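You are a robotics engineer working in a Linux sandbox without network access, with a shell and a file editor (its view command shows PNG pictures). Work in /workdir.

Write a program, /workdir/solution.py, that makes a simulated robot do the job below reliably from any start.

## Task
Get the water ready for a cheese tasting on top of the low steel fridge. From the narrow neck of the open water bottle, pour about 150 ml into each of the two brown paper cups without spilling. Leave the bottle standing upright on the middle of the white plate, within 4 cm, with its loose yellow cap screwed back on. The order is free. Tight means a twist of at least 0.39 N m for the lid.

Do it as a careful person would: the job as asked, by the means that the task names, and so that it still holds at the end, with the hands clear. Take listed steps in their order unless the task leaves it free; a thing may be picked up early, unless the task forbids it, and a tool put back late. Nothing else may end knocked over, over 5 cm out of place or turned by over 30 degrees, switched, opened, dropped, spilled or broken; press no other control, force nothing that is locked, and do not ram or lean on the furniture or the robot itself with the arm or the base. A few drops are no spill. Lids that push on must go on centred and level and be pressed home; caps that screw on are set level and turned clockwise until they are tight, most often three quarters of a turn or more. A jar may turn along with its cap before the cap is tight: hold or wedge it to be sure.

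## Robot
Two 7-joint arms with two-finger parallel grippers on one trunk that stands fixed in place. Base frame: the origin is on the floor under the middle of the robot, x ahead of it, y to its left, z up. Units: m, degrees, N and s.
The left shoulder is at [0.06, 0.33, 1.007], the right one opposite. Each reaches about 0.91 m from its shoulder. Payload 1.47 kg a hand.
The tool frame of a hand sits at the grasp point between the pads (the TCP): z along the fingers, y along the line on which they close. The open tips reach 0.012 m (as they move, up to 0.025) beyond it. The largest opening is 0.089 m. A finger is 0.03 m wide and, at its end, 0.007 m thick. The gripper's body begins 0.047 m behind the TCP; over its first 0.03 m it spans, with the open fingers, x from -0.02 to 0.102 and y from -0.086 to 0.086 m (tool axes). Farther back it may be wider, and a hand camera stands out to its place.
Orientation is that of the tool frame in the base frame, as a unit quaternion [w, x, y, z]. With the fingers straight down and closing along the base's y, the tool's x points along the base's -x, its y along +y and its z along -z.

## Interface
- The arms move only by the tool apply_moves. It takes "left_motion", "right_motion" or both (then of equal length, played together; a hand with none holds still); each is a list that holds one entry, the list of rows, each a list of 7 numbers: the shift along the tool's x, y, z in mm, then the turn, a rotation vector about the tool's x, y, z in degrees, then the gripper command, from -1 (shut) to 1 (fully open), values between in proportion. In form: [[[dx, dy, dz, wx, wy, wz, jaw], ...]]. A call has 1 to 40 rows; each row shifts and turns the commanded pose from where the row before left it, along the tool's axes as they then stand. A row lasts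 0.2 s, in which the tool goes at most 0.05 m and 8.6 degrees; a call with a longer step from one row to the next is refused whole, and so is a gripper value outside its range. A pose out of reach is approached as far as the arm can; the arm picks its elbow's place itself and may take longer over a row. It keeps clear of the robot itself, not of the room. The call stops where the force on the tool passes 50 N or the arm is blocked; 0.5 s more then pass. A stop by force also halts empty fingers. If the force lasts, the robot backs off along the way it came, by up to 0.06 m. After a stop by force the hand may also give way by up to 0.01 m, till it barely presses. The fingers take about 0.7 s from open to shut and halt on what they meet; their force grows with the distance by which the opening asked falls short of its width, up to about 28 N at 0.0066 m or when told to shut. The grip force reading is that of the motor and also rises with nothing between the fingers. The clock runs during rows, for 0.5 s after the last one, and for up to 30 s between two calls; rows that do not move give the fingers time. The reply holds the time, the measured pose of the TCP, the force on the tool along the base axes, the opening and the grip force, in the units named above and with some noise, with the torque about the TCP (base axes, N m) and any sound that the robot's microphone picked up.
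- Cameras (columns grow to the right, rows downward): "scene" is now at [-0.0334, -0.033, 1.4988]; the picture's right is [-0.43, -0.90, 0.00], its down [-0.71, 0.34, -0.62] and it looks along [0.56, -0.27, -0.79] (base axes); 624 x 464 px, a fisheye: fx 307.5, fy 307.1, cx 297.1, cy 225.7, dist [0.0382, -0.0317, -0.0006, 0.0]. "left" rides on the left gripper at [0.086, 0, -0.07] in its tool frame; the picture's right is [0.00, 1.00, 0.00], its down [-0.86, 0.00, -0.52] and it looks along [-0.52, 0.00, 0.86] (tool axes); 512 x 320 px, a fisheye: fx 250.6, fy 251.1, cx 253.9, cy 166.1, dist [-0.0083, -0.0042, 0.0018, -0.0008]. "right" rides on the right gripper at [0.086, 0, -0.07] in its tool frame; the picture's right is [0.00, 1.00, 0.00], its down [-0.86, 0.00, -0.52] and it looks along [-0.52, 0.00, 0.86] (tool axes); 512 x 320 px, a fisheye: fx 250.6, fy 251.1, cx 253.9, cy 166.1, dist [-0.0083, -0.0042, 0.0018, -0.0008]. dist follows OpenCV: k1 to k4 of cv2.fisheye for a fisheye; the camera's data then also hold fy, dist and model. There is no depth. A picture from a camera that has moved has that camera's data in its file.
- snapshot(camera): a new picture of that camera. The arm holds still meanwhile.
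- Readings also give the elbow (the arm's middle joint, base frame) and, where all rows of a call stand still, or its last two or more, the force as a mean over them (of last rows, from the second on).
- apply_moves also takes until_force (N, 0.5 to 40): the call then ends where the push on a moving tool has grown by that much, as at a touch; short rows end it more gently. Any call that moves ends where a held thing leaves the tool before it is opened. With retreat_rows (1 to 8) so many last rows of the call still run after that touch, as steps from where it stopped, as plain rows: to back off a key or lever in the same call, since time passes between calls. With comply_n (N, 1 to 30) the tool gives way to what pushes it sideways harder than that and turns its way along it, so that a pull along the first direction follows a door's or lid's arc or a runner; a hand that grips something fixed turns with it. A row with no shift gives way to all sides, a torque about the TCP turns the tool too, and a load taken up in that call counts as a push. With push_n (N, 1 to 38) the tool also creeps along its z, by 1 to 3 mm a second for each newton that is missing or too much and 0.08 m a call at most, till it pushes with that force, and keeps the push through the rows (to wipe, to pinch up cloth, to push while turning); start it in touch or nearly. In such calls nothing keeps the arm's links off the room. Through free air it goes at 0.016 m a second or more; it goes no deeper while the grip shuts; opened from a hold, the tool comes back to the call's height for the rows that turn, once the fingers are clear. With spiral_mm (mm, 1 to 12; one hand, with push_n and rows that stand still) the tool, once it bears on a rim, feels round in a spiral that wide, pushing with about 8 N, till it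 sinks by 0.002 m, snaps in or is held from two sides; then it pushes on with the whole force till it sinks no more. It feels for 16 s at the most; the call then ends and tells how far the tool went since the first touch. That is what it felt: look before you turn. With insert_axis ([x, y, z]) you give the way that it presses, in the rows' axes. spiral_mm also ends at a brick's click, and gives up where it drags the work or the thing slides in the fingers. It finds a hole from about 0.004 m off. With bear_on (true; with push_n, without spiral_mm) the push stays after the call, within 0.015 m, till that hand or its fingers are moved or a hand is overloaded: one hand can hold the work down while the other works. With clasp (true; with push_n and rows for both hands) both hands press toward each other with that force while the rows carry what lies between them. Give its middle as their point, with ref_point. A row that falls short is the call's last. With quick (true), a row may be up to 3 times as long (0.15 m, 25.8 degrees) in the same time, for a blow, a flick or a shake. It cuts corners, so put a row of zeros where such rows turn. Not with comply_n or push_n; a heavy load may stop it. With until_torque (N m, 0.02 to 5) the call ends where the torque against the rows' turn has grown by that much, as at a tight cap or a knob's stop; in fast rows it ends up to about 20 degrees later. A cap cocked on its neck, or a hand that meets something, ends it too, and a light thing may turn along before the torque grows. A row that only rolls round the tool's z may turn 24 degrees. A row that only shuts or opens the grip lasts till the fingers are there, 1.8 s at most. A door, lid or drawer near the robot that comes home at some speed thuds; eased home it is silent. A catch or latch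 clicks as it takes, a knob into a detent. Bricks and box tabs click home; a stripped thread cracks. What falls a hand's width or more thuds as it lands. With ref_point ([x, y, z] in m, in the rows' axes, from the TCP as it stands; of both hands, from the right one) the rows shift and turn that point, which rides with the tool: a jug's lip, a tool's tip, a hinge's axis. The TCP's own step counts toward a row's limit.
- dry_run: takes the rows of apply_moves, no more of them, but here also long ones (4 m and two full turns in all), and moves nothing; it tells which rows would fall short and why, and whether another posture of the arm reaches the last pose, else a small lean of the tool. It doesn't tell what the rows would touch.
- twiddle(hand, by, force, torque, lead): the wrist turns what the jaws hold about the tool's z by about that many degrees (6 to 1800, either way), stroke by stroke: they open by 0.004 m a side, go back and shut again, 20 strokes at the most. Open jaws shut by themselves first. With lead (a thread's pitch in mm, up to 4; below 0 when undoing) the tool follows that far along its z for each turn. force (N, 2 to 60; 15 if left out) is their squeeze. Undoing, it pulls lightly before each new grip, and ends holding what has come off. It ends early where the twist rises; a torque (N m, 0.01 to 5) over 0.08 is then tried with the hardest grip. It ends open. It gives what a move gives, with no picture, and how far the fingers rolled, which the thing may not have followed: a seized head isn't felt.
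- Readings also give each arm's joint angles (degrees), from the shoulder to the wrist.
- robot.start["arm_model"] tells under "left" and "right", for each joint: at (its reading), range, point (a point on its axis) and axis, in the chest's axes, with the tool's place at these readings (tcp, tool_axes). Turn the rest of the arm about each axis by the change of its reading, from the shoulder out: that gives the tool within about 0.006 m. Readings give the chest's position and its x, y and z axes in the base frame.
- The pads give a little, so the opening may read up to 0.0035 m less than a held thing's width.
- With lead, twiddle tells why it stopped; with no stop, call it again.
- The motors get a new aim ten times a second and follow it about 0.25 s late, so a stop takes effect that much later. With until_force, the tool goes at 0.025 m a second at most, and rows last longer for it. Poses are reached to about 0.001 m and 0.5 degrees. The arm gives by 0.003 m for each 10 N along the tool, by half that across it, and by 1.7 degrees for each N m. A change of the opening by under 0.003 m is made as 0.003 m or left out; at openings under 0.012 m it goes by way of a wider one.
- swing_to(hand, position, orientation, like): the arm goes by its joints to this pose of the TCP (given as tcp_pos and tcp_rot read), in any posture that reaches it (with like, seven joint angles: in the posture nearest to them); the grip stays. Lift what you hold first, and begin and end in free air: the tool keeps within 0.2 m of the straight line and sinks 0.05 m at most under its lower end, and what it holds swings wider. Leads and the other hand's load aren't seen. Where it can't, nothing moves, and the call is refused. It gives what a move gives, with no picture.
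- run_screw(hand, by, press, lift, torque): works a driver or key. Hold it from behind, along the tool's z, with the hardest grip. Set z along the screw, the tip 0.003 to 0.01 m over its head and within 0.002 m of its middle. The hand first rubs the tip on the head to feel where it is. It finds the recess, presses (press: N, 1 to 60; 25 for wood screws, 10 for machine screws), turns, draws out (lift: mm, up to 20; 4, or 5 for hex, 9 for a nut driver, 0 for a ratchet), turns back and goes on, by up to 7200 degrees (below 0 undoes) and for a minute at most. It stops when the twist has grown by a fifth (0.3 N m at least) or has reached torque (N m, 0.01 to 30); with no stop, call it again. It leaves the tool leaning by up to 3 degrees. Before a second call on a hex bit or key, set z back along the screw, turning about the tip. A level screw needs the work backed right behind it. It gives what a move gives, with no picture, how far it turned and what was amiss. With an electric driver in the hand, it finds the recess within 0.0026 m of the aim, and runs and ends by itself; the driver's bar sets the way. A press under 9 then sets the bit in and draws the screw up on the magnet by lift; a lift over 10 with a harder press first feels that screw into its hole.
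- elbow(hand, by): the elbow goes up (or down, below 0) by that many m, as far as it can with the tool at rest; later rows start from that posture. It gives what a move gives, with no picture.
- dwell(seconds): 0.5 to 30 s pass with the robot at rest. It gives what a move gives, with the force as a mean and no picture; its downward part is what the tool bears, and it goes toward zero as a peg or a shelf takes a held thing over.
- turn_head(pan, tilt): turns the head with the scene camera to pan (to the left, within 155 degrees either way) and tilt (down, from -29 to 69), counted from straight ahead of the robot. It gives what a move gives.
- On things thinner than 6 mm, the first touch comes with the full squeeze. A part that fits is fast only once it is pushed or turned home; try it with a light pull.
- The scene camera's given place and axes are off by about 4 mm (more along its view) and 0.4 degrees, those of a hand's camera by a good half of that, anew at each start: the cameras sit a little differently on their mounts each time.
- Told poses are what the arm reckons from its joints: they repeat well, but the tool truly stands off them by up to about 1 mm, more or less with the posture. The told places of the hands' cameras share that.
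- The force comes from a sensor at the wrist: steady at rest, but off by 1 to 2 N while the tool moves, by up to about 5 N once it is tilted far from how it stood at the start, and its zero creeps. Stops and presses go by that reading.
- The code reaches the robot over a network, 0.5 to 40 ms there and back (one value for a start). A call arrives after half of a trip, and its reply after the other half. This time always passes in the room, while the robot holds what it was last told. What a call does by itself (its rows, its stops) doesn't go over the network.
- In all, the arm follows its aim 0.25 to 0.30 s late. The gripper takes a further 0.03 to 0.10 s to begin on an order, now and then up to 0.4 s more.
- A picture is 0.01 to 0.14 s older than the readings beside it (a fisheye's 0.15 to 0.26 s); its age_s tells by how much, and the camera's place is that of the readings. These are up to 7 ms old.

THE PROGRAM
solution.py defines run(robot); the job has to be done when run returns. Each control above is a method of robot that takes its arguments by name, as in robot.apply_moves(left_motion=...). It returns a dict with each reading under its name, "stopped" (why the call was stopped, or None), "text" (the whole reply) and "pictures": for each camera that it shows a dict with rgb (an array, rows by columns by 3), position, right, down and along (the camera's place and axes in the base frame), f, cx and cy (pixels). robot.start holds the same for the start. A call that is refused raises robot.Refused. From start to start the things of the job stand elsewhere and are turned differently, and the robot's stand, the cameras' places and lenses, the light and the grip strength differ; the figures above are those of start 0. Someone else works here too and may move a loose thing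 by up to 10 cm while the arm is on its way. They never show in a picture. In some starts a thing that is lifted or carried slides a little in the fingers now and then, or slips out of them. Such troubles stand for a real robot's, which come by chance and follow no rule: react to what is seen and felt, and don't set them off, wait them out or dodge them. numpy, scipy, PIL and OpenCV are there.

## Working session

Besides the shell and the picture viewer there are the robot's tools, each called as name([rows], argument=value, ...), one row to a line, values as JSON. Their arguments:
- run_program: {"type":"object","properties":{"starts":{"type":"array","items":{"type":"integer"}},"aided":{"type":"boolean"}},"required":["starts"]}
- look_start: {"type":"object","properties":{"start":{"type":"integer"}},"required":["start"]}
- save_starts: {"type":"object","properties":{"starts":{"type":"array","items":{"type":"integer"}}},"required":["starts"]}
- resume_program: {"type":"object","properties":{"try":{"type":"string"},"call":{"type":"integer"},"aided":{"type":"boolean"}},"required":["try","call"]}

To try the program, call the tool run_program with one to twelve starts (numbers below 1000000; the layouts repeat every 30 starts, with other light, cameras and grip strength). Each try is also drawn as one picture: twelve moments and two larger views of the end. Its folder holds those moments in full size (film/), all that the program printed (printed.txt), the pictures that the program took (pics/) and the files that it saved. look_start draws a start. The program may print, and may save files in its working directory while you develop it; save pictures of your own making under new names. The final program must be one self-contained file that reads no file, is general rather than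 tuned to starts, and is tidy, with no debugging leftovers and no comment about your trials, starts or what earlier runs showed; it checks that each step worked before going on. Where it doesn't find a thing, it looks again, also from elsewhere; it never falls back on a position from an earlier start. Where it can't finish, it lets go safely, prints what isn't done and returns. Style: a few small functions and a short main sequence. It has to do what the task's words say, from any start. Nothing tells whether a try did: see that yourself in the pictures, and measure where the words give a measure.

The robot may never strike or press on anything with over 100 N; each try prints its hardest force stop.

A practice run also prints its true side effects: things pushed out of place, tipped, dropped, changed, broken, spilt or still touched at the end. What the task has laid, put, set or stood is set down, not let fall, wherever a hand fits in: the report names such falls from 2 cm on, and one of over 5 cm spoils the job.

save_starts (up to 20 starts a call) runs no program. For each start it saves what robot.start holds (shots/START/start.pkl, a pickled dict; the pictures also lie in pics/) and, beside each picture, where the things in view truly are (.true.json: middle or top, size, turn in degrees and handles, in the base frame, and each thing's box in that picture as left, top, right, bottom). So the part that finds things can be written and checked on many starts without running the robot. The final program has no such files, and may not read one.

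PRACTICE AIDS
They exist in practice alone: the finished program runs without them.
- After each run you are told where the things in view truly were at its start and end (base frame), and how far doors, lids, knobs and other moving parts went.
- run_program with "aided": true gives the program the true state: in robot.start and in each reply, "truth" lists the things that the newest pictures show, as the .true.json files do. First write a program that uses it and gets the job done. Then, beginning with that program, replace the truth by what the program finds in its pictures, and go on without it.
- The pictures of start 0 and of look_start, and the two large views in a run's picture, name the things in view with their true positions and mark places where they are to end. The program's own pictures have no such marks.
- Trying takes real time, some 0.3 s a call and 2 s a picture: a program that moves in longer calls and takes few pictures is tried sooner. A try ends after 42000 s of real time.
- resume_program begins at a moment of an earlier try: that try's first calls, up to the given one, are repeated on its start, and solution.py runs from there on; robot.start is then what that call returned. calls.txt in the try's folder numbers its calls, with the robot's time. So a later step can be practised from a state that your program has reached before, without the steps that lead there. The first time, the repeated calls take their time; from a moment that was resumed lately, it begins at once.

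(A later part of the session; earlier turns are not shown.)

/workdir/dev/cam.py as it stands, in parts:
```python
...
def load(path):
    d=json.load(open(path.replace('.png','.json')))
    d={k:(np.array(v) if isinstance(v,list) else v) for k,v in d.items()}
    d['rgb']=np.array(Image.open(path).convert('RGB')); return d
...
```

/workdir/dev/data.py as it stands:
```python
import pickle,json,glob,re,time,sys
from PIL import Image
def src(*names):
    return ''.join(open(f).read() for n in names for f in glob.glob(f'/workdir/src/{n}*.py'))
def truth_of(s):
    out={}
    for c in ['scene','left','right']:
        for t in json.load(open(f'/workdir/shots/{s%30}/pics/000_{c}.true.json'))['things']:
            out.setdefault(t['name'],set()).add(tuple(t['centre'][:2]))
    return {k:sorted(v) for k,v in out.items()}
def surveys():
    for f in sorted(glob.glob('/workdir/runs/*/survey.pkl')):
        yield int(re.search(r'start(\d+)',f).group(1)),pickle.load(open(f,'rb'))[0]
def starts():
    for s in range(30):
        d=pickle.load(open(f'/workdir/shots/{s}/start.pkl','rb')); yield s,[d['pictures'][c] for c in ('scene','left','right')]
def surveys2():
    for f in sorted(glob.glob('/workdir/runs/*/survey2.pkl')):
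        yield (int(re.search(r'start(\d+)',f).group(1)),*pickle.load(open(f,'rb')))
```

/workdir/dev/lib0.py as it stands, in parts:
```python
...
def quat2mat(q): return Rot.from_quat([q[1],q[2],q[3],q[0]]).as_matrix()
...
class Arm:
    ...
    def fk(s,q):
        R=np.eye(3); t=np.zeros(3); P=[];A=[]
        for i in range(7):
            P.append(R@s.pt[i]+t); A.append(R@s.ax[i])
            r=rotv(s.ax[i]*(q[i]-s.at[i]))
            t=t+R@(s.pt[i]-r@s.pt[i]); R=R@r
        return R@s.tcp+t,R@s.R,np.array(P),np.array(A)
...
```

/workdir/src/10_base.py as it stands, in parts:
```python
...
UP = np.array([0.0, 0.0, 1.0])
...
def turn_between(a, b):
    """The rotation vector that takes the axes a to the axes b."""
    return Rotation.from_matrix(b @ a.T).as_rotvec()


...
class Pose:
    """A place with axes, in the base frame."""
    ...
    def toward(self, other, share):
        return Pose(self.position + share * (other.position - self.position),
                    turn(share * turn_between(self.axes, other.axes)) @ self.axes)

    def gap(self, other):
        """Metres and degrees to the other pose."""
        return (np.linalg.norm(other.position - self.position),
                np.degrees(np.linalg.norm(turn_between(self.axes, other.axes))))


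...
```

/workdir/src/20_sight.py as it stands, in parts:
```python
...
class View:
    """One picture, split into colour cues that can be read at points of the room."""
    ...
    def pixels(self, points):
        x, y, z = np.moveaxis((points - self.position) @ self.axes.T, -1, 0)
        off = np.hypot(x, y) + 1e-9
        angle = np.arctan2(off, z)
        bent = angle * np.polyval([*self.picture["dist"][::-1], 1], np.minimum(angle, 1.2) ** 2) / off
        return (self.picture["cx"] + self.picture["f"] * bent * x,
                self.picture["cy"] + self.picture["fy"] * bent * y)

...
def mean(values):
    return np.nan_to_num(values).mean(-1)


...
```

```bash
cd /workdir && for s in 7 23; do echo == $s; cut -c1-300 runs/013_start$s/log.txt; done
```

```text
== 7
[16 24s] find_things {'first cup': ([0.616, -0.254], 1.85), 'second cup': ([0.54, -0.028], 1.75), 'plate': ([0.54, 0.42], 1.81), 'cap': ([0.665, 0.07], 2.91), 'bottle': ([0.77, -0.015], 2.98)}
[17 24s] choose 10 az 30 room 0.007 slack 0.124
[19 31s] locate bottle [ 0.77  -0.017] 0.83 guess [ 0.77  -0.015] [([0.767, -0.015, 0.976], 0, -90.0)]
[21 32s] locate bottle [ 0.768 -0.015] 0.93 guess [ 0.77  -0.015] [([0.767, -0.015, 0.976], 0, -90.0)]
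[24 38s] close_on [0.7698, -0.0157, 0.9894] F [-1.0, 0.2, 2.2] w 0.055 22.0 q [  36.   36.  -15.   87.  161.   25. -155.]
[27 42s] take_bottle 375 [0.7712, -0.0154, 1.1386] F [-0.2, 0.2, -4.2] w 0.055 17.4 q [  29.   29.   -2.   74.  133.    5. -133.]
[28 42s] ring_in_hand [ 2.  -2.5  0.2] 0.82 [([0.77, -0.015, 1.126], 1, -91.0)]
[29 42s] choose (np.float64(7.782177009901126), 10, -35) az -34 room 0.053 slack 0.184
[33 52s] locate first cup [ 0.61  -0.258] 0.37 guess [ 0.616 -0.254] [([0.536, -0.03, 0.926], 0, -110.0), ([0.612, -0.256, 0.926], 0, -112.0)]
[33 52s] water_in_cup 49 weighed -1
[33 52s] ring_in_hand [ 3.5 -3.3 -0.4] 0.8 [([0.534, -0.162, 1.093], 46, -116.0)]
[36 67s] pour 85 left 290
[39 70s] locate first cup [ 0.61  -0.258] 0.39 guess [ 0.616 -0.254] [([0.536, -0.03, 0.926], 0, -110.0), ([0.612, -0.256, 0.926], 0, -111.0)]
[39 70s] water_in_cup 106 weighed 94
[39 70s] ring_in_hand [-1.9 -2.8 -0.4] 0.82 [([0.534, -0.162, 1.093], 44, -118.0)]
[41 81s] pour 44 left 246
[44 84s] locate first cup [ 0.61  -0.258] 0.39 guess [ 0.616 -0.254] [([0.536, -0.03, 0.926], 0, -110.0), ([0.612, -0.256, 0.926], 0, -111.0)]
[44 84s] water_in_cup 112 weighed 102
[44 84s] ring_in_hand [-1.3 -2.8 -0.4] 0.81 [([0.534, -0.161, 1.093], 43, -117.0)]
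[46 94s] pour 38 left 208
[49 98s] locate first cup [ 0.61  -0.258] 0.37 guess [ 0.616 -0.254] [([0.536, -0.03, 0.926], 0, -110.0), ([0.612, -0.256, 0.926], 0, -111.0)]
[49 98s] water_in_cup 142 weighed 140
[51 100s] ring_in_hand [-1.9 -2.8 -0.7] 0.82 [([0.542, -0.166, 1.124], 2, -114.0)]
[52 100s] choose (np.float64(32.17135504377588), 10, -35) az -10 room 0.161 slack 0.179
[56 108s] locate second cup [ 0.536 -0.032] 0.35 guess [ 0.54  -0.028] [([0.536, -0.03, 0.926], 0, -110.0), ([0.612, -0.256, 0.926], 0, -111.0)]
[56 108s] water_in_cup 52 weighed 3
[56 108s] ring_in_hand [-1.9 -3.1 -0.4] 0.79 [([0.427, 0.022, 1.094], 43, -93.0)]
[59 123s] pour 85 left 123
[62 127s] locate second cup [ 0.534 -0.032] 0.32 guess [ 0.54  -0.028] [([0.536, -0.03, 0.926], 0, -110.0), ([0.612, -0.256, 0.926], 0, -111.0)]
[62 127s] water_in_cup 107 weighed 88
[62 127s] ring_in_hand [-8.5 -2.8 -2.2] 0.76 [([0.427, 0.023, 1.093], 41, -96.0)]
[64 138s] pour 43 left 81
[67 142s] locate second cup [ 0.534 -0.032] 0.37 guess [ 0.54  -0.028] [([0.536, -0.03, 0.926], 0, -110.0), ([0.612, -0.256, 0.926], 0, -111.0)]
[67 142s] water_in_cup 116 weighed 81
[67 142s] ring_in_hand [-8.2 -2.8 -2.2] 0.77 [([0.427, 0.023, 1.093], 40, -96.0)]
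[69 152s] pour 34 left 46
[72 156s] locate second cup [ 0.534 -0.032] 0.32 guess [ 0.54  -0.028] [([0.536, -0.03, 0.926], 0, -110.0), ([0.612, -0.256, 0.926], 0, -111.0)]
[72 156s] water_in_cup 149 weighed 86
[75 162s] choose 75 az -23 room 0.046 slack 0.062
[78 166s] locate cap [0.663 0.072] 0.77 guess [0.665 0.07 ] [([0.66, 0.07, 0.876], 0, -90.0)]
[80 168s] locate cap [0.663 0.072] 0.86 guess [0.665 0.07 ] [([0.66, 0.07, 0.876], 0, -90.0)]
[82 169s] locate cap [0.663 0.072] 0.82 guess [0.665 0.07 ] [([0.66, 0.07, 0.876], 0, -90.0)]
[84 174s] close_on [0.6615, 0.0718, 0.9] F [0.4, -0.1, 0.3] w 0.0317 24.4 q [25. 29. -2. 94.  2. 42. -2.]
[86 180s] ring_in_hand [-8.2 -2.5 -2.2] 0.8 [([0.402, -0.299, 1.123], 6, -114.0)]
[87 180s] dry right hand would fall short: row 1, 3, 4 (row 1: the arm would meet the robot's body; short by 0.266 m and 17.0 degrees; another posture of the arm reaches the last pose)
[88 180s] dry right hand would fall short: row 1, 3, 4 (row 1: the arm would meet the robot's body; short by 0.312 m and 15.0 degrees; another posture of the arm reaches the last pose)
[89 180s] choose [0.51 0.27] az 33 room 0.036 slack 0.123
[92 186s] locate plate [0.542 0.416] 0.81 guess [0.54 0.42] [([0.535, 0.416, 0.88], 0, 5.0)]
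[94 190s] apply_moves ["stopped in row 9 (right hand): the force on the tool changed by as much as was asked; the commanded pose now lies on the row's line, as far along as the tool got"]
[95 192s] let_go [0.511, 0.2701, 0.9916] F [-0.1, 0.8, 0.0] w 0.089 0.1 q [111.  83. -82.  84. 144.   5. -63.] [([0.342, 0.334, 1.339], 30, -86.0)] [([0.521, 0.276, 0.977], 0, -91.0)]
[97 195s] close_on [0.5027, 0.2646, 0.9902] F [-0.4, 0.3, 0.4] w 0.0541 16.6 q [113. 102. -94.  85. 162.   5. -60.]
[98 195s] choose None az 12 room 0.034 slack 0.178
[100 198s] locate neck [0.52  0.278] 0.84 guess [0.51 0.27] [([0.521, 0.277, 0.977], 0, -91.0)]
[100 198s] locate cap [0.4729 0.2634] 0.6 guess [0.4709 0.2614] [([0.468, 0.261, 1.131], 2, -49.0)]
[102 201s] apply_moves ["stopped in row 5 (left hand): the force on the tool changed by as much as was asked; the commanded pose now lies on the row's line, as far along as the tool got"]
[103 202s] let_go [0.5177, 0.277, 1.1149] F [0.2, 0.4, 0.4] w 0.0496 0.0 q [  9. -14.  -0. 112.  -6.  69.  23.] [([0.514, 0.277, 1.083], 36, -50.0)] [([0.521, 0.277, 0.977], 0, -91.0)]
[107 242s] twiddle ['heard: thud', 'fingers rolled: 229.0', 'strokes: 5', 'stopped: the twist at the wrist rose to the torque asked for']
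[109 246s] screw_cap [([0.622, 0.28, 0.876], 180, 148.0)] [([0.521, 0.278, 0.977], 0, -93.0)]
[110 248s] let_go [0.5029, 0.2643, 0.9905] F [0.2, 0.9, -0.1] w 0.089 0.1 q [113. 101. -94.  85. 162.   5. -60.] [([0.622, 0.28, 0.876], 180, 148.0)] [([0.521, 0.277, 0.976], 0, -93.0)]
[111 249s] apply_moves ["right hand out of reach, approached as far as the arm can: row 5 (row 5: the arm would meet the robot's body; short by 0.024 m and 0.0 degrees)"]
[111 249s] end real 3068
== 23
[16 24s] find_things {'first cup': ([0.728, 0.162], 2.07), 'second cup': ([0.472, -0.172], 1.13), 'plate': ([0.54, 0.396], 1.68), 'cap': ([0.71, 0.07], 2.44), 'bottle': ([0.5, 0.075], 2.27)}
[17 24s] choose 10 az 43 room 0.068 slack 0.304
[19 31s] locate bottle [0.5   0.079] 0.95 guess [0.5   0.075] [([0.503, 0.077, 0.976], 0, -81.0)]
[21 32s] locate bottle [0.5   0.079] 0.88 guess [0.5   0.075] [([0.503, 0.077, 0.976], 0, -81.0)]
[24 37s] close_on [0.4988, 0.0779, 0.989] F [-0.3, -4.8, 1.9] w 0.0572 19.7 q [ -53.  -39.   94.  132.  170.   38. -133.]
[27 41s] take_bottle 345 [0.4983, 0.0775, 1.1385] F [-1.3, -3.2, -4.7] w 0.0563 17.9 q [ -34.  -27.   72.  121.  147.   19. -124.]
[28 41s] ring_in_hand [ 7.4  2.3 -3.1] 0.8 [([0.501, 0.08, 1.126], 0, -79.0)]
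[29 41s] choose (np.float64(36.36299081018911), 10, -65) az -49 room 0.06 slack 0.066
[33 49s] locate first cup [0.724 0.162] 0.38 guess [0.728 0.162] [([0.728, 0.161, 0.926], 0, -123.0), ([0.472, -0.176, 0.926], 0, 171.0)]
[33 49s] water_in_cup 39 weighed 1
[33 49s] ring_in_hand [ 8.3  2.1 -3.7] 0.8 [([0.614, 0.207, 1.091], 45, -88.0)]
[36 64s] pour 85 left 260
[39 68s] locate first cup [0.724 0.162] 0.42 guess [0.728 0.162] [([0.728, 0.161, 0.926], 0, -123.0), ([0.472, -0.176, 0.926], 0, 171.0)]
[39 68s] water_in_cup 122 weighed 111
[39 68s] ring_in_hand [ 8.3  2.4 -4. ] 0.8 [([0.614, 0.206, 1.091], 45, -88.0)]
[41 77s] pour 28 left 232
[44 81s] locate first cup [0.724 0.162] 0.46 guess [0.728 0.162] [([0.728, 0.161, 0.926], 0, -123.0), ([0.472, -0.176, 0.926], 0, 171.0)]
[44 81s] water_in_cup 149 weighed 131
[46 84s] ring_in_hand [ 7.1  2.3 -3.4] 0.81 [([0.625, 0.207, 1.126], 0, -86.0)]
[47 84s] choose (np.float64(20.964805415945992), 10, -35) az -21 room 0.184 slack 0.279
[51 92s] locate second cup [ 0.468 -0.172] 0.27 guess [ 0.472 -0.172] [([0.728, 0.161, 0.926], 0, -123.0), ([0.472, -0.176, 0.926], 0, 171.0)]
[51 92s] water_in_cup 50 weighed -1
[51 92s] ring_in_hand [ 7.7  2.1 -4. ] 0.8 [([0.374, -0.1, 1.09], 45, -103.0)]
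[54 108s] pour 85 left 147
[57 111s] locate second cup [ 0.468 -0.172] 0.29 guess [ 0.472 -0.172] [([0.728, 0.161, 0.926], 0, -123.0), ([0.472, -0.176, 0.926], 0, 171.0)]
[57 111s] water_in_cup 101 weighed 63
[57 111s] ring_in_hand [ 8.   1.9 -3.7] 0.82 [([0.375, -0.099, 1.092], 45, -103.0)]
[59 122s] pour 49 left 98
[62 126s] locate second cup [ 0.468 -0.172] 0.27 guess [ 0.472 -0.172] [([0.728, 0.161, 0.926], 0, -123.0), ([0.472, -0.176, 0.926], 0, 171.0)]
[62 126s] water_in_cup 149 weighed 99
[65 132s] choose 50 az 28 room 0.019 slack 0.038
[68 137s] locate cap [0.708 0.068] 0.73 guess [0.71 0.07] [([0.71, 0.07, 0.876], 0, -90.0)]
[70 138s] locate cap [0.708 0.068] 0.92 guess [0.71 0.07] [([0.71, 0.07, 0.876], 0, -90.0)]
[72 139s] locate cap [0.708 0.068] 0.96 guess [0.71 0.07] [([0.71, 0.07, 0.876], 0, -90.0)]
[74 144s] close_on [0.6978, 0.0599, 0.9003] F [-0.4, -0.7, 0.3] w 0.0311 16.5 q [-108.  -51.  124.   91.    7.   34.   60.]
[76 151s] ring_in_hand [ 7.1  2.1 -3.4] 0.83 [([0.403, -0.299, 1.125], 0, -112.0)]
[77 151s] choose [0.54  0.396] az 37 room 0.044 slack 0.004
[80 159s] locate plate [0.54  0.406] 0.61 guess [0.54  0.396] [([0.545, 0.389, 0.88], 0, 27.0)]
[82 165s] apply_moves ["stopped in row 11 (right hand): the force on the tool changed by as much as was asked; the commanded pose now lies on the row's line, as far along as the tool got"]
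[83 166s] let_go [0.5406, 0.3965, 0.9951] F [-1.2, -2.9, -0.7] w 0.0887 0.0 q [ 88.  88. -78.  52.  64.   1.  18.] [([0.346, 0.336, 1.336], 5, -138.0)] [([0.544, 0.399, 0.983], 0, -86.0)]
[85 169s] close_on [0.533, 0.3917, 0.9992] F [-1.2, -3.5, -0.8] w 0.0553 16.3 q [ 89.  97. -90.  55.  64.  -5.  32.]
[86 169s] choose None az 38 room 0.032 slack 0.235
[88 172s] locate neck [0.508 0.368] 1.0 guess [0.54  0.396] [([0.544, 0.4, 0.983], 1, -86.0)]
[88 172s] end real 2370
```

```bash
cd /workdir && tail -5 runs/013_start4/calls.txt; ls runs/013_start4 runs/013_start4/film; python - <<'E'
import pickle,numpy as np
for s in (4,0):
  for n,c,r,p in pickle.load(open(f'/workdir/runs/013_start{s}/views.pkl','rb'))[7:16]:
    print(s,n,c,r['right_tcp_pos'],r['right_joint angles'],r['right_elbow'],[t['centre'] for t in r['truth'] if t['name']=='paper cup'])
E
```

```text
32 50.2 s dwell
33 50.2 s snapshot
34 52.3 s apply_moves
35 61.2 s apply_moves
36 65.5 s apply_moves
runs/013_start4:
calls.txt
film
film.png
log.txt
pics
printed.txt
solution.py
views.pkl

runs/013_start4/film:
00_0s.png
01_7s.png
02_14s.png
03_19s.png
04_24s.png
05_25s.png
06_31s.png
07_37s.png
08_43s.png
09_49s.png
10_61s.png
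11_66s.png
4 19 right [0.416, 0.0322, 1.1382] [-24.9, -65.3, 68.0, 138.7, -11.8, 14.8, 71.2] [-0.1541, -0.1771, 1.1469] [[0.691, -0.044, 0.926], [0.479, -0.124, 0.926]]
4 21 right [0.4352, 0.0282, 1.057] [-29.5, -60.5, 74.7, 140.1, -46.3, 11.6, 108.2] [-0.1311, -0.164, 1.163] [[0.691, -0.044, 0.926], [0.479, -0.124, 0.926]]
4 28 right [0.4749, 0.0323, 1.138] [-31.6, -46.9, 68.3, 129.7, -55.7, 16.7, 103.3] [-0.0851, -0.1831, 1.221] [[0.691, -0.044, 0.926], [0.479, -0.124, 0.926]]
4 33 right [0.6021, 0.018, 1.1025] [-110.7, -46.3, 94.9, 75.5, -95.3, -64.5, 162.3] [0.1849, -0.147, 1.2059] [[0.691, -0.044, 0.926], [0.479, -0.124, 0.926]]
0 19 right [0.78, 0.0162, 1.1393] [-110.7, -52.0, 117.8, 83.9, 17.3, -8.5, 28.8] [0.19, -0.1161, 1.1681] [[0.649, -0.131, 0.926], [0.581, -0.381, 0.926]]
0 21 right [0.7987, 0.0109, 1.0572] [-115.0, -60.7, 120.9, 83.1, 19.6, -15.2, 32.2] [0.214, -0.106, 1.1271] [[0.649, -0.131, 0.926], [0.581, -0.381, 0.926]]
0 28 right [0.8365, 0.0166, 1.1387] [-124.9, -58.9, 123.5, 64.1, 15.9, -1.8, 30.5] [0.248, -0.137, 1.1329] [[0.661, -0.14, 0.926], [0.581, -0.381, 0.926]]
0 33 right [0.5265, -0.2771, 1.1024] [-3.2, -31.8, 9.9, 145.8, 25.3, 18.2, 13.1] [-0.0502, -0.3149, 1.283] [[0.661, -0.14, 0.926], [0.581, -0.381, 0.926]]
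0 39 right [0.528, -0.2795, 1.102] [-2.3, -31.5, 8.8, 146.0, 25.5, 17.3, 12.2] [-0.0481, -0.318, 1.2839] [[0.661, -0.14, 0.926], [0.581, -0.381, 0.926]]
0 44 right [0.5286, -0.2796, 1.1021] [-2.2, -31.2, 8.5, 145.4, 24.6, 18.3, 13.0] [-0.047, -0.3181, 1.2842] [[0.661, -0.14, 0.926], [0.581, -0.381, 0.926]]
0 49 right [0.5279, -0.2793, 1.1024] [-1.7, -31.4, 8.0, 145.7, 24.4, 17.8, 12.8] [-0.0479, -0.319, 1.2841] [[0.661, -0.14, 0.926], [0.581, -0.381, 0.926]]
0 51 right [0.5291, -0.2794, 1.1377] [-28.6, -33.1, 40.5, 159.7, 16.0, -30.2, 9.0] [-0.035, -0.2389, 1.2739] [[0.661, -0.14, 0.926], [0.581, -0.381, 0.926]]
0 56 right [0.5612, -0.0578, 1.1027] [22.0, -10.6, 7.0, 128.4, 25.2, 14.4, 8.9] [0.055, -0.3251, 1.3052] [[0.661, -0.14, 0.926], [0.581, -0.381, 0.926]]
```

View /workdir/runs/013_start0/film.png

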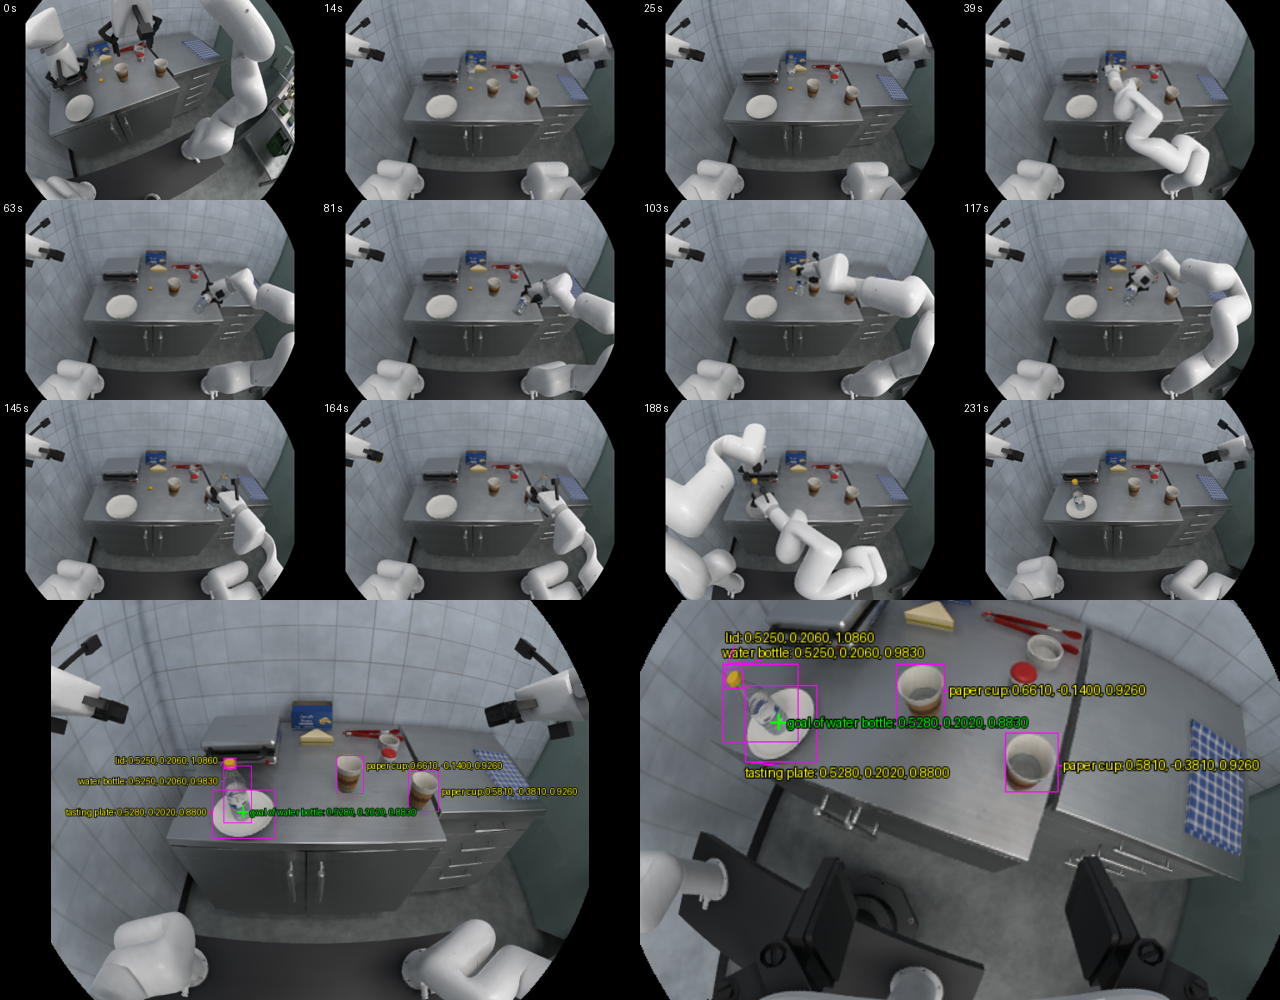

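```bash
cd /workdir && ls runs/013_start0/film runs/013_start7/film; python - <<'E'
from PIL import Image
import glob
a=[Image.open(glob.glob(g)[0]).convert('RGB') for g in ('runs/013_start0/film/03_*','runs/013_start7/film/03_*','runs/013_start4/film/07_*','runs/013_start4/film/11_*')]
print(a[0].size)
S=Image.new('RGB',(1500,1400))
for k,i in enumerate(a): S.paste(i.crop((200,110,500,390)).resize((750,700),Image.BICUBIC),(750*(k%2),700*(k//2)))
S.save('view/a.png')
E
```

```text
runs/013_start0/film:
00_0s.png
01_14s.png
02_25s.png
03_39s.png
04_63s.png
05_81s.png
06_103s.png
07_117s.png
08_145s.png
09_164s.png
10_188s.png
11_231s.png

runs/013_start7/film:
00_0s.png
01_13s.png
02_24s.png
03_38s.png
04_62s.png
05_81s.png
06_100s.png
07_119s.png
08_152s.png
09_172s.png
10_198s.png
11_249s.png
(640, 400)
```

View /workdir/view/a.png

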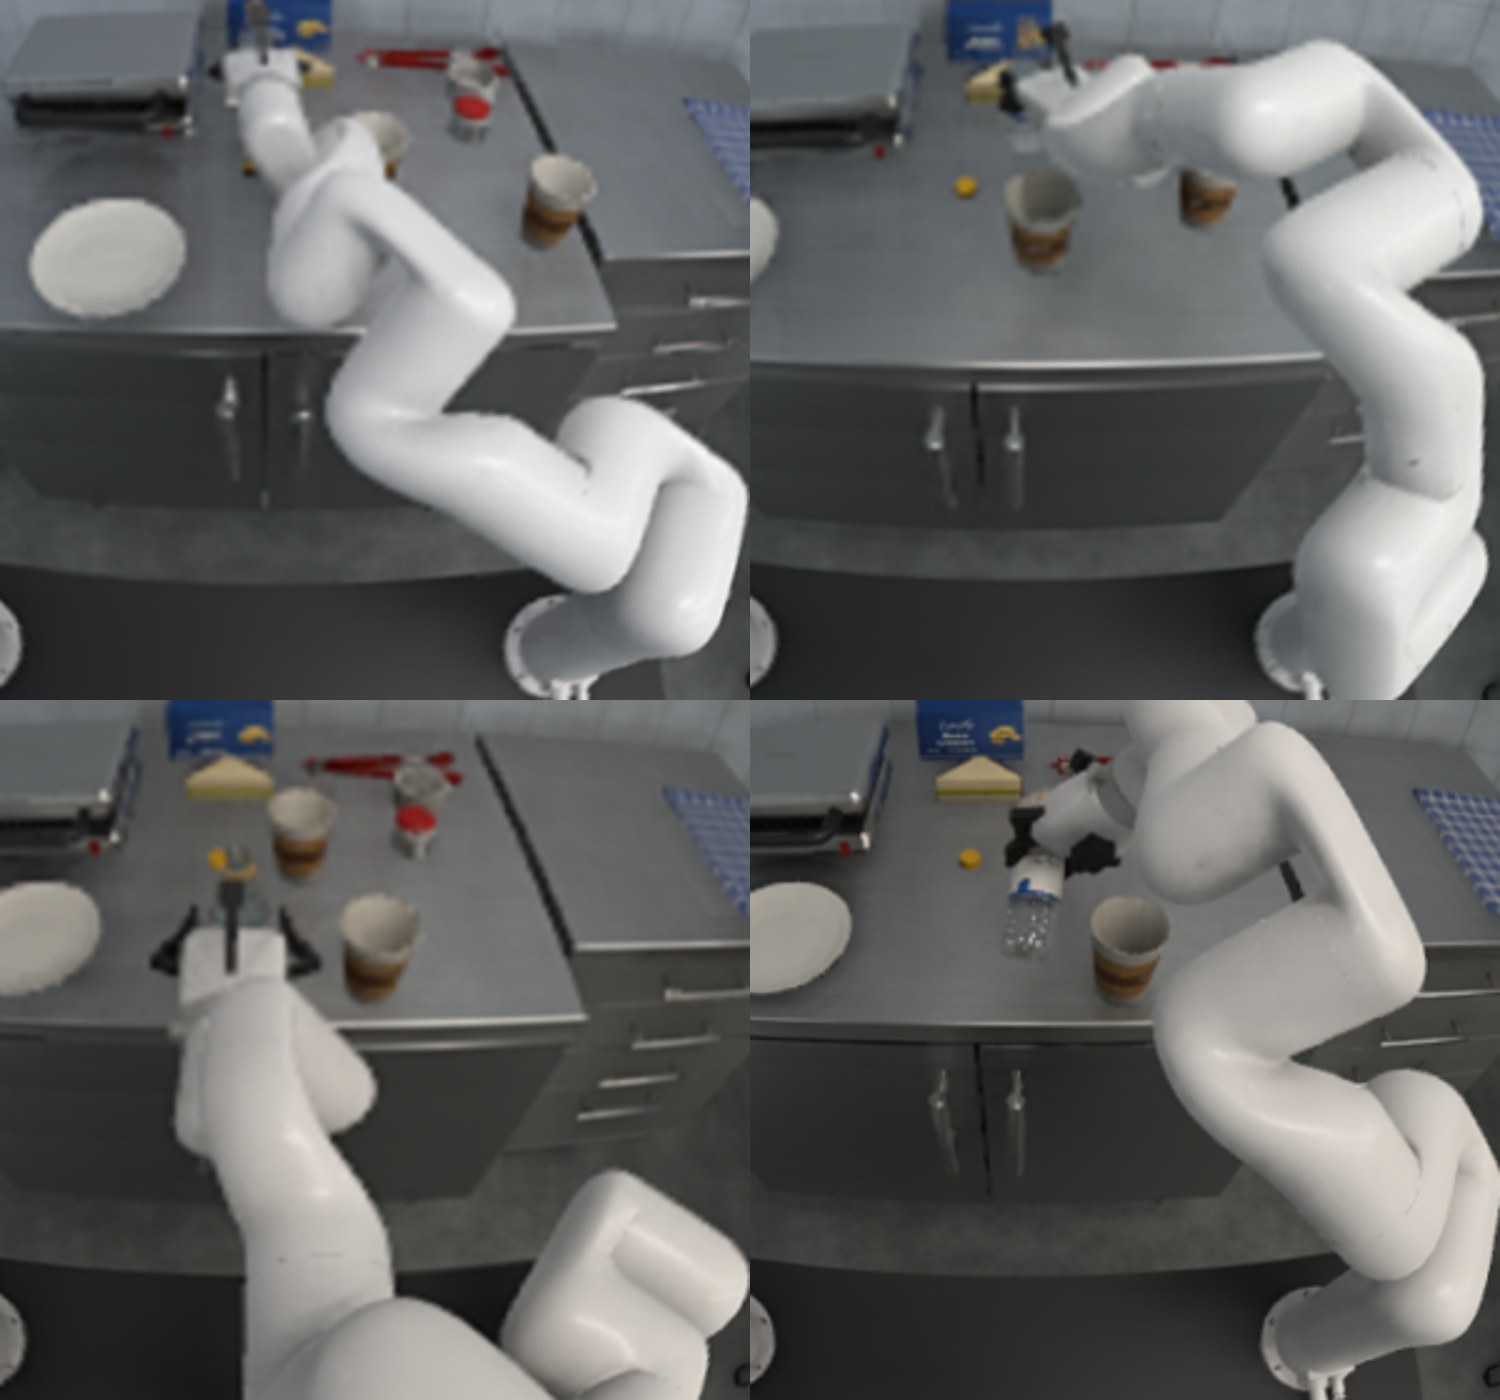

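```bash
cd /workdir && cat > dev/tik.py <<'E'
import sys; sys.path.insert(0,'dev')
from data import *
from lib0 import Arm,quat2mat
exec(src('10'))
np.set_printoptions(precision=0,suppress=True,linewidth=200)
def P(r,h): return Pose(r[h+'_tcp_pos'],quat2mat(r[h+'_tcp_rot']))
def follow(A,q,poses,W=np.ones(7),k0=0,lam=1e-4,wo=0.25):
    p,R,_,_=A.fk(q); cur=Pose(p,R); mid=A.lim.mean(1); half=(A.lim[:,1]-A.lim[:,0])/2
    for g in poses:
        m,d=cur.gap(g); n=int(max(m/0.01,d/2))+1
        for k in range(1,n+1):
            t=cur.toward(g,k/n)
            for it in range(3):
                pp,RR,Pt,Ax=A.fk(q); e=np.r_[t.position-pp,wo*turn_between(RR,t.axes)]
                J=np.vstack([np.cross(Ax,pp-Pt).T,wo*Ax.T])*W
                Ji=J.T@np.linalg.inv(J@J.T+lam*np.eye(6))
                q=q+W*(Ji@e+(np.eye(7)-Ji@J)@(-k0*(q-mid)/half))
                q=np.clip(q,A.lim[:,0],A.lim[:,1])
        cur=g
    return q
if __name__=='__main__':
  for s in (4,0,7,23):
    V=pickle.load(open(f'runs/013_start{s}/views.pkl','rb')); A=Arm(pickle.load(open(f'shots/{s}/start.pkl','rb')),'right')
    for i in (3,4,6,7):
        a,b=V[i][2],V[i+1][2]
        print(s,i,np.array(a['right_joint angles']),'->',np.array(b['right_joint angles']),[np.degrees(follow(A,np.radians(a['right_joint angles']),[P(b,'right')],k0=k))-b['right_joint angles'] for k in (0,0.003)])
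E
python dev/tik.py
```

```text
4 3 [ -3. -59.   6. 141.  32.  41. -30.] -> [-18. -61.  37. 132.  31.  39.   1.] [array([-0.,  0., -0., -0.,  0.,  0., -0.]), array([ 1.,  1., -0.,  0., -1., -0.,  1.])]
4 4 [-18. -61.  37. 132.  31.  39.   1.] -> [ -6. -49.  -7. 107.  18.  84. -28.] [array([ 1., -0., -0., -0., -0., -0.,  0.]), array([ 2., -0., -1.,  0., -2., -1.,  1.])]
4 6 [ -6. -49.  -7. 107.  18.  84. -28.] -> [-25. -65.  68. 139. -12.  15.  71.] [array([ -8., -21.,   5.,  -3.,  58.,   7., -42.]), array([ -7., -18.,   5.,  -2.,  53.,   6., -39.])]
4 7 [-25. -65.  68. 139. -12.  15.  71.] -> [-30. -60.  75. 140. -46.  12. 108.] [array([ -2., -10.,   4.,   3.,  37.,  -5., -28.]), array([ -2., -11.,   4.,   3.,  37.,  -5., -28.])]
0 3 [ -7. -60.   8. 140.  35.  43. -32.] -> [-21. -63.  38. 132.  35.  40.  -2.] [array([ 0., -0., -0.,  0.,  0., -0., -0.]), array([ 1.,  1., -0.,  0., -1., -1.,  1.])]
0 4 [-21. -63.  38. 132.  35.  40.  -2.] -> [ -8. -49.  -6. 106.  19.  84. -29.] [array([-1.,  0.,  0.,  0.,  1.,  0., -0.]), array([ 1., -0., -0.,  0., -1., -0.,  1.])]
0 6 [ -8. -49.  -6. 106.  19.  84. -29.] -> [-111.  -52.  118.   84.   17.   -8.   29.] [array([-0.,  0.,  0., -0.,  2., -0., -2.]), array([-0.,  0., -0.,  0., -2., -0.,  2.])]
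0 7 [-111.  -52.  118.   84.   17.   -8.   29.] -> [-115.  -61.  121.   83.   20.  -15.   32.] [array([-0.,  0.,  0., -0.,  0., -0., -0.]), array([-0.,  0.,  0., -0.,  0., -0., -0.])]
7 3 [ -6. -59.   8. 140.  35.  42. -33.] -> [-21. -62.  38. 131.  35.  41.  -1.] [array([-0.,  0.,  0.,  0.,  0.,  0., -0.]), array([ 1.,  1., -0.,  0., -1., -1.,  1.])]
7 4 [-21. -62.  38. 131.  35.  41.  -1.] -> [ -8. -49.  -6. 106.  18.  84. -30.] [array([-1.,  0.,  0., -0.,  1.,  0., -1.]), array([ 1., -0., -0.,  0., -1., -0.,  1.])]
7 6 [ -8. -49.  -6. 106.  18.  84. -30.] -> [  32.   16.   -8.   92.  145.   10. -144.] [array([ 2.,  0., -2.,  0., -1.,  0.,  2.]), array([ 7.,  0., -8.,  1., -2.,  1.,  4.])]
7 7 [  32.   16.   -8.   92.  145.   10. -144.] -> [  35.   24.  -13.   94.  156.   19. -153.] [array([-1., -0.,  1., -0.,  0., -0., -1.]), array([ 0.,  0., -0., -0.,  0., -0.,  0.])]
23 3 [-12. -60.  10. 140.  41.  45. -36.] -> [-25. -65.  38. 131.  41.  44.  -6.] [array([ 1.,  0., -0.,  0., -1., -1.,  1.]), array([ 2.,  1., -0.,  0., -3., -1.,  2.])]
23 4 [-25. -65.  38. 131.  41.  44.  -6.] -> [-15. -49.  -5. 106.  23.  85. -32.] [array([-0.,  0.,  0., -0.,  0.,  0., -0.]), array([ 3., -0., -1.,  0., -2., -1.,  1.])]
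23 6 [-15. -49.  -5. 106.  23.  85. -32.] -> [ -17.  -36.   56.  134.  143.   22. -117.] [array([ 2.,  2., -1., -0.,  1., -1., -3.]), array([ 4.,  4., -3., -1.,  3., -2., -6.])]
23 7 [ -17.  -36.   56.  134.  143.   22. -117.] -> [ -33.  -35.   73.  136.  158.   31. -128.] [array([-0., -0.,  0.,  0., -0.,  0.,  0.]), array([-1., -1.,  0.,  0., -1.,  0.,  2.])]
```

```bash
cd /workdir && cat > dev/tlinks.py <<'E'
import sys; sys.path.insert(0,'dev')
from data import *
from lib0 import Arm,quat2mat
exec(src('10','20'))
def spheres(A,q,side):
    p,R,P,Ax=A.fk(np.radians(q)); w=P[5]; y=Ax[5]; f=Ax[4]*np.sign(Ax[4]@(w-P[3])); z=R[:,2]
    S=[(w+0.0*y,0.045),(w-0.06*y,0.045),(w-0.06*y-0.06*f,0.04),(w-0.03*y-0.11*f,0.045),(w-0.16*f,0.048),(w-0.22*f,0.05)]
    S+=[(p-0.17*z,0.042),(p-0.23*z,0.045),((p-0.235*z+w)/2,0.05)]
    fg=0.0445
    for a,b,c,r in [(0, fg + 0.004, 0.004, 0.017), (0, fg + 0.016, -0.04, 0.026), (0, 0.04, -0.075, 0.03),(0, 0.016, -0.11, 0.04), (0.092, 0, -0.072, 0.024)]:
        S+=[(p+R@[a,b,c],r),(p+R@[a,-b,c],r)]
    return S
def draw(pic,r,start):
    v=View(pic); k=2; im=cv2.resize(pic['rgb'],None,fx=k,fy=k,interpolation=cv2.INTER_CUBIC)
    for side in ('left','right'):
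        for j,(c,rad) in enumerate(spheres(Arm(start,side),r[side+'_joint angles'],side)):
            d=c-v.position; D=np.linalg.norm(d); d/=D
            if D<0.2: continue
            a=np.cross(d,UP); a/=np.linalg.norm(a); b=np.cross(d,a); t=np.linspace(0,6.3,30)[:,None]
            u=np.stack(v.pixels(c+rad/np.sqrt(1-(rad/D)**2)*(np.cos(t)*a+np.sin(t)*b)),1)
            cv2.polylines(im,[(u*k).astype(np.int32)],False,(255,0,0) if j<6 else (0,160,0),1)
    return im
ims=[]
for s in (0,7,23):
    st=pickle.load(open(f'shots/{s}/start.pkl','rb'))
    V=pickle.load(open(f'runs/013_start{s}/views.pkl','rb')); n,c,r,p=[v for v in V if v[1]=='scene'][-1]
    ims.append(draw(p,r,st)[150:650,250:850])
for s in (2,9,23):
    st=pickle.load(open(f'shots/{s}/start.pkl','rb')); ims.append(cv2.resize(draw(st['pictures']['scene'],st,st),(600,500),interpolation=cv2.INTER_AREA))
Image.fromarray(np.vstack([np.hstack(ims[:3]),np.hstack(ims[3:])])).save('view/a.png')
E
python dev/tlinks.py
```

```text
(no output)
```

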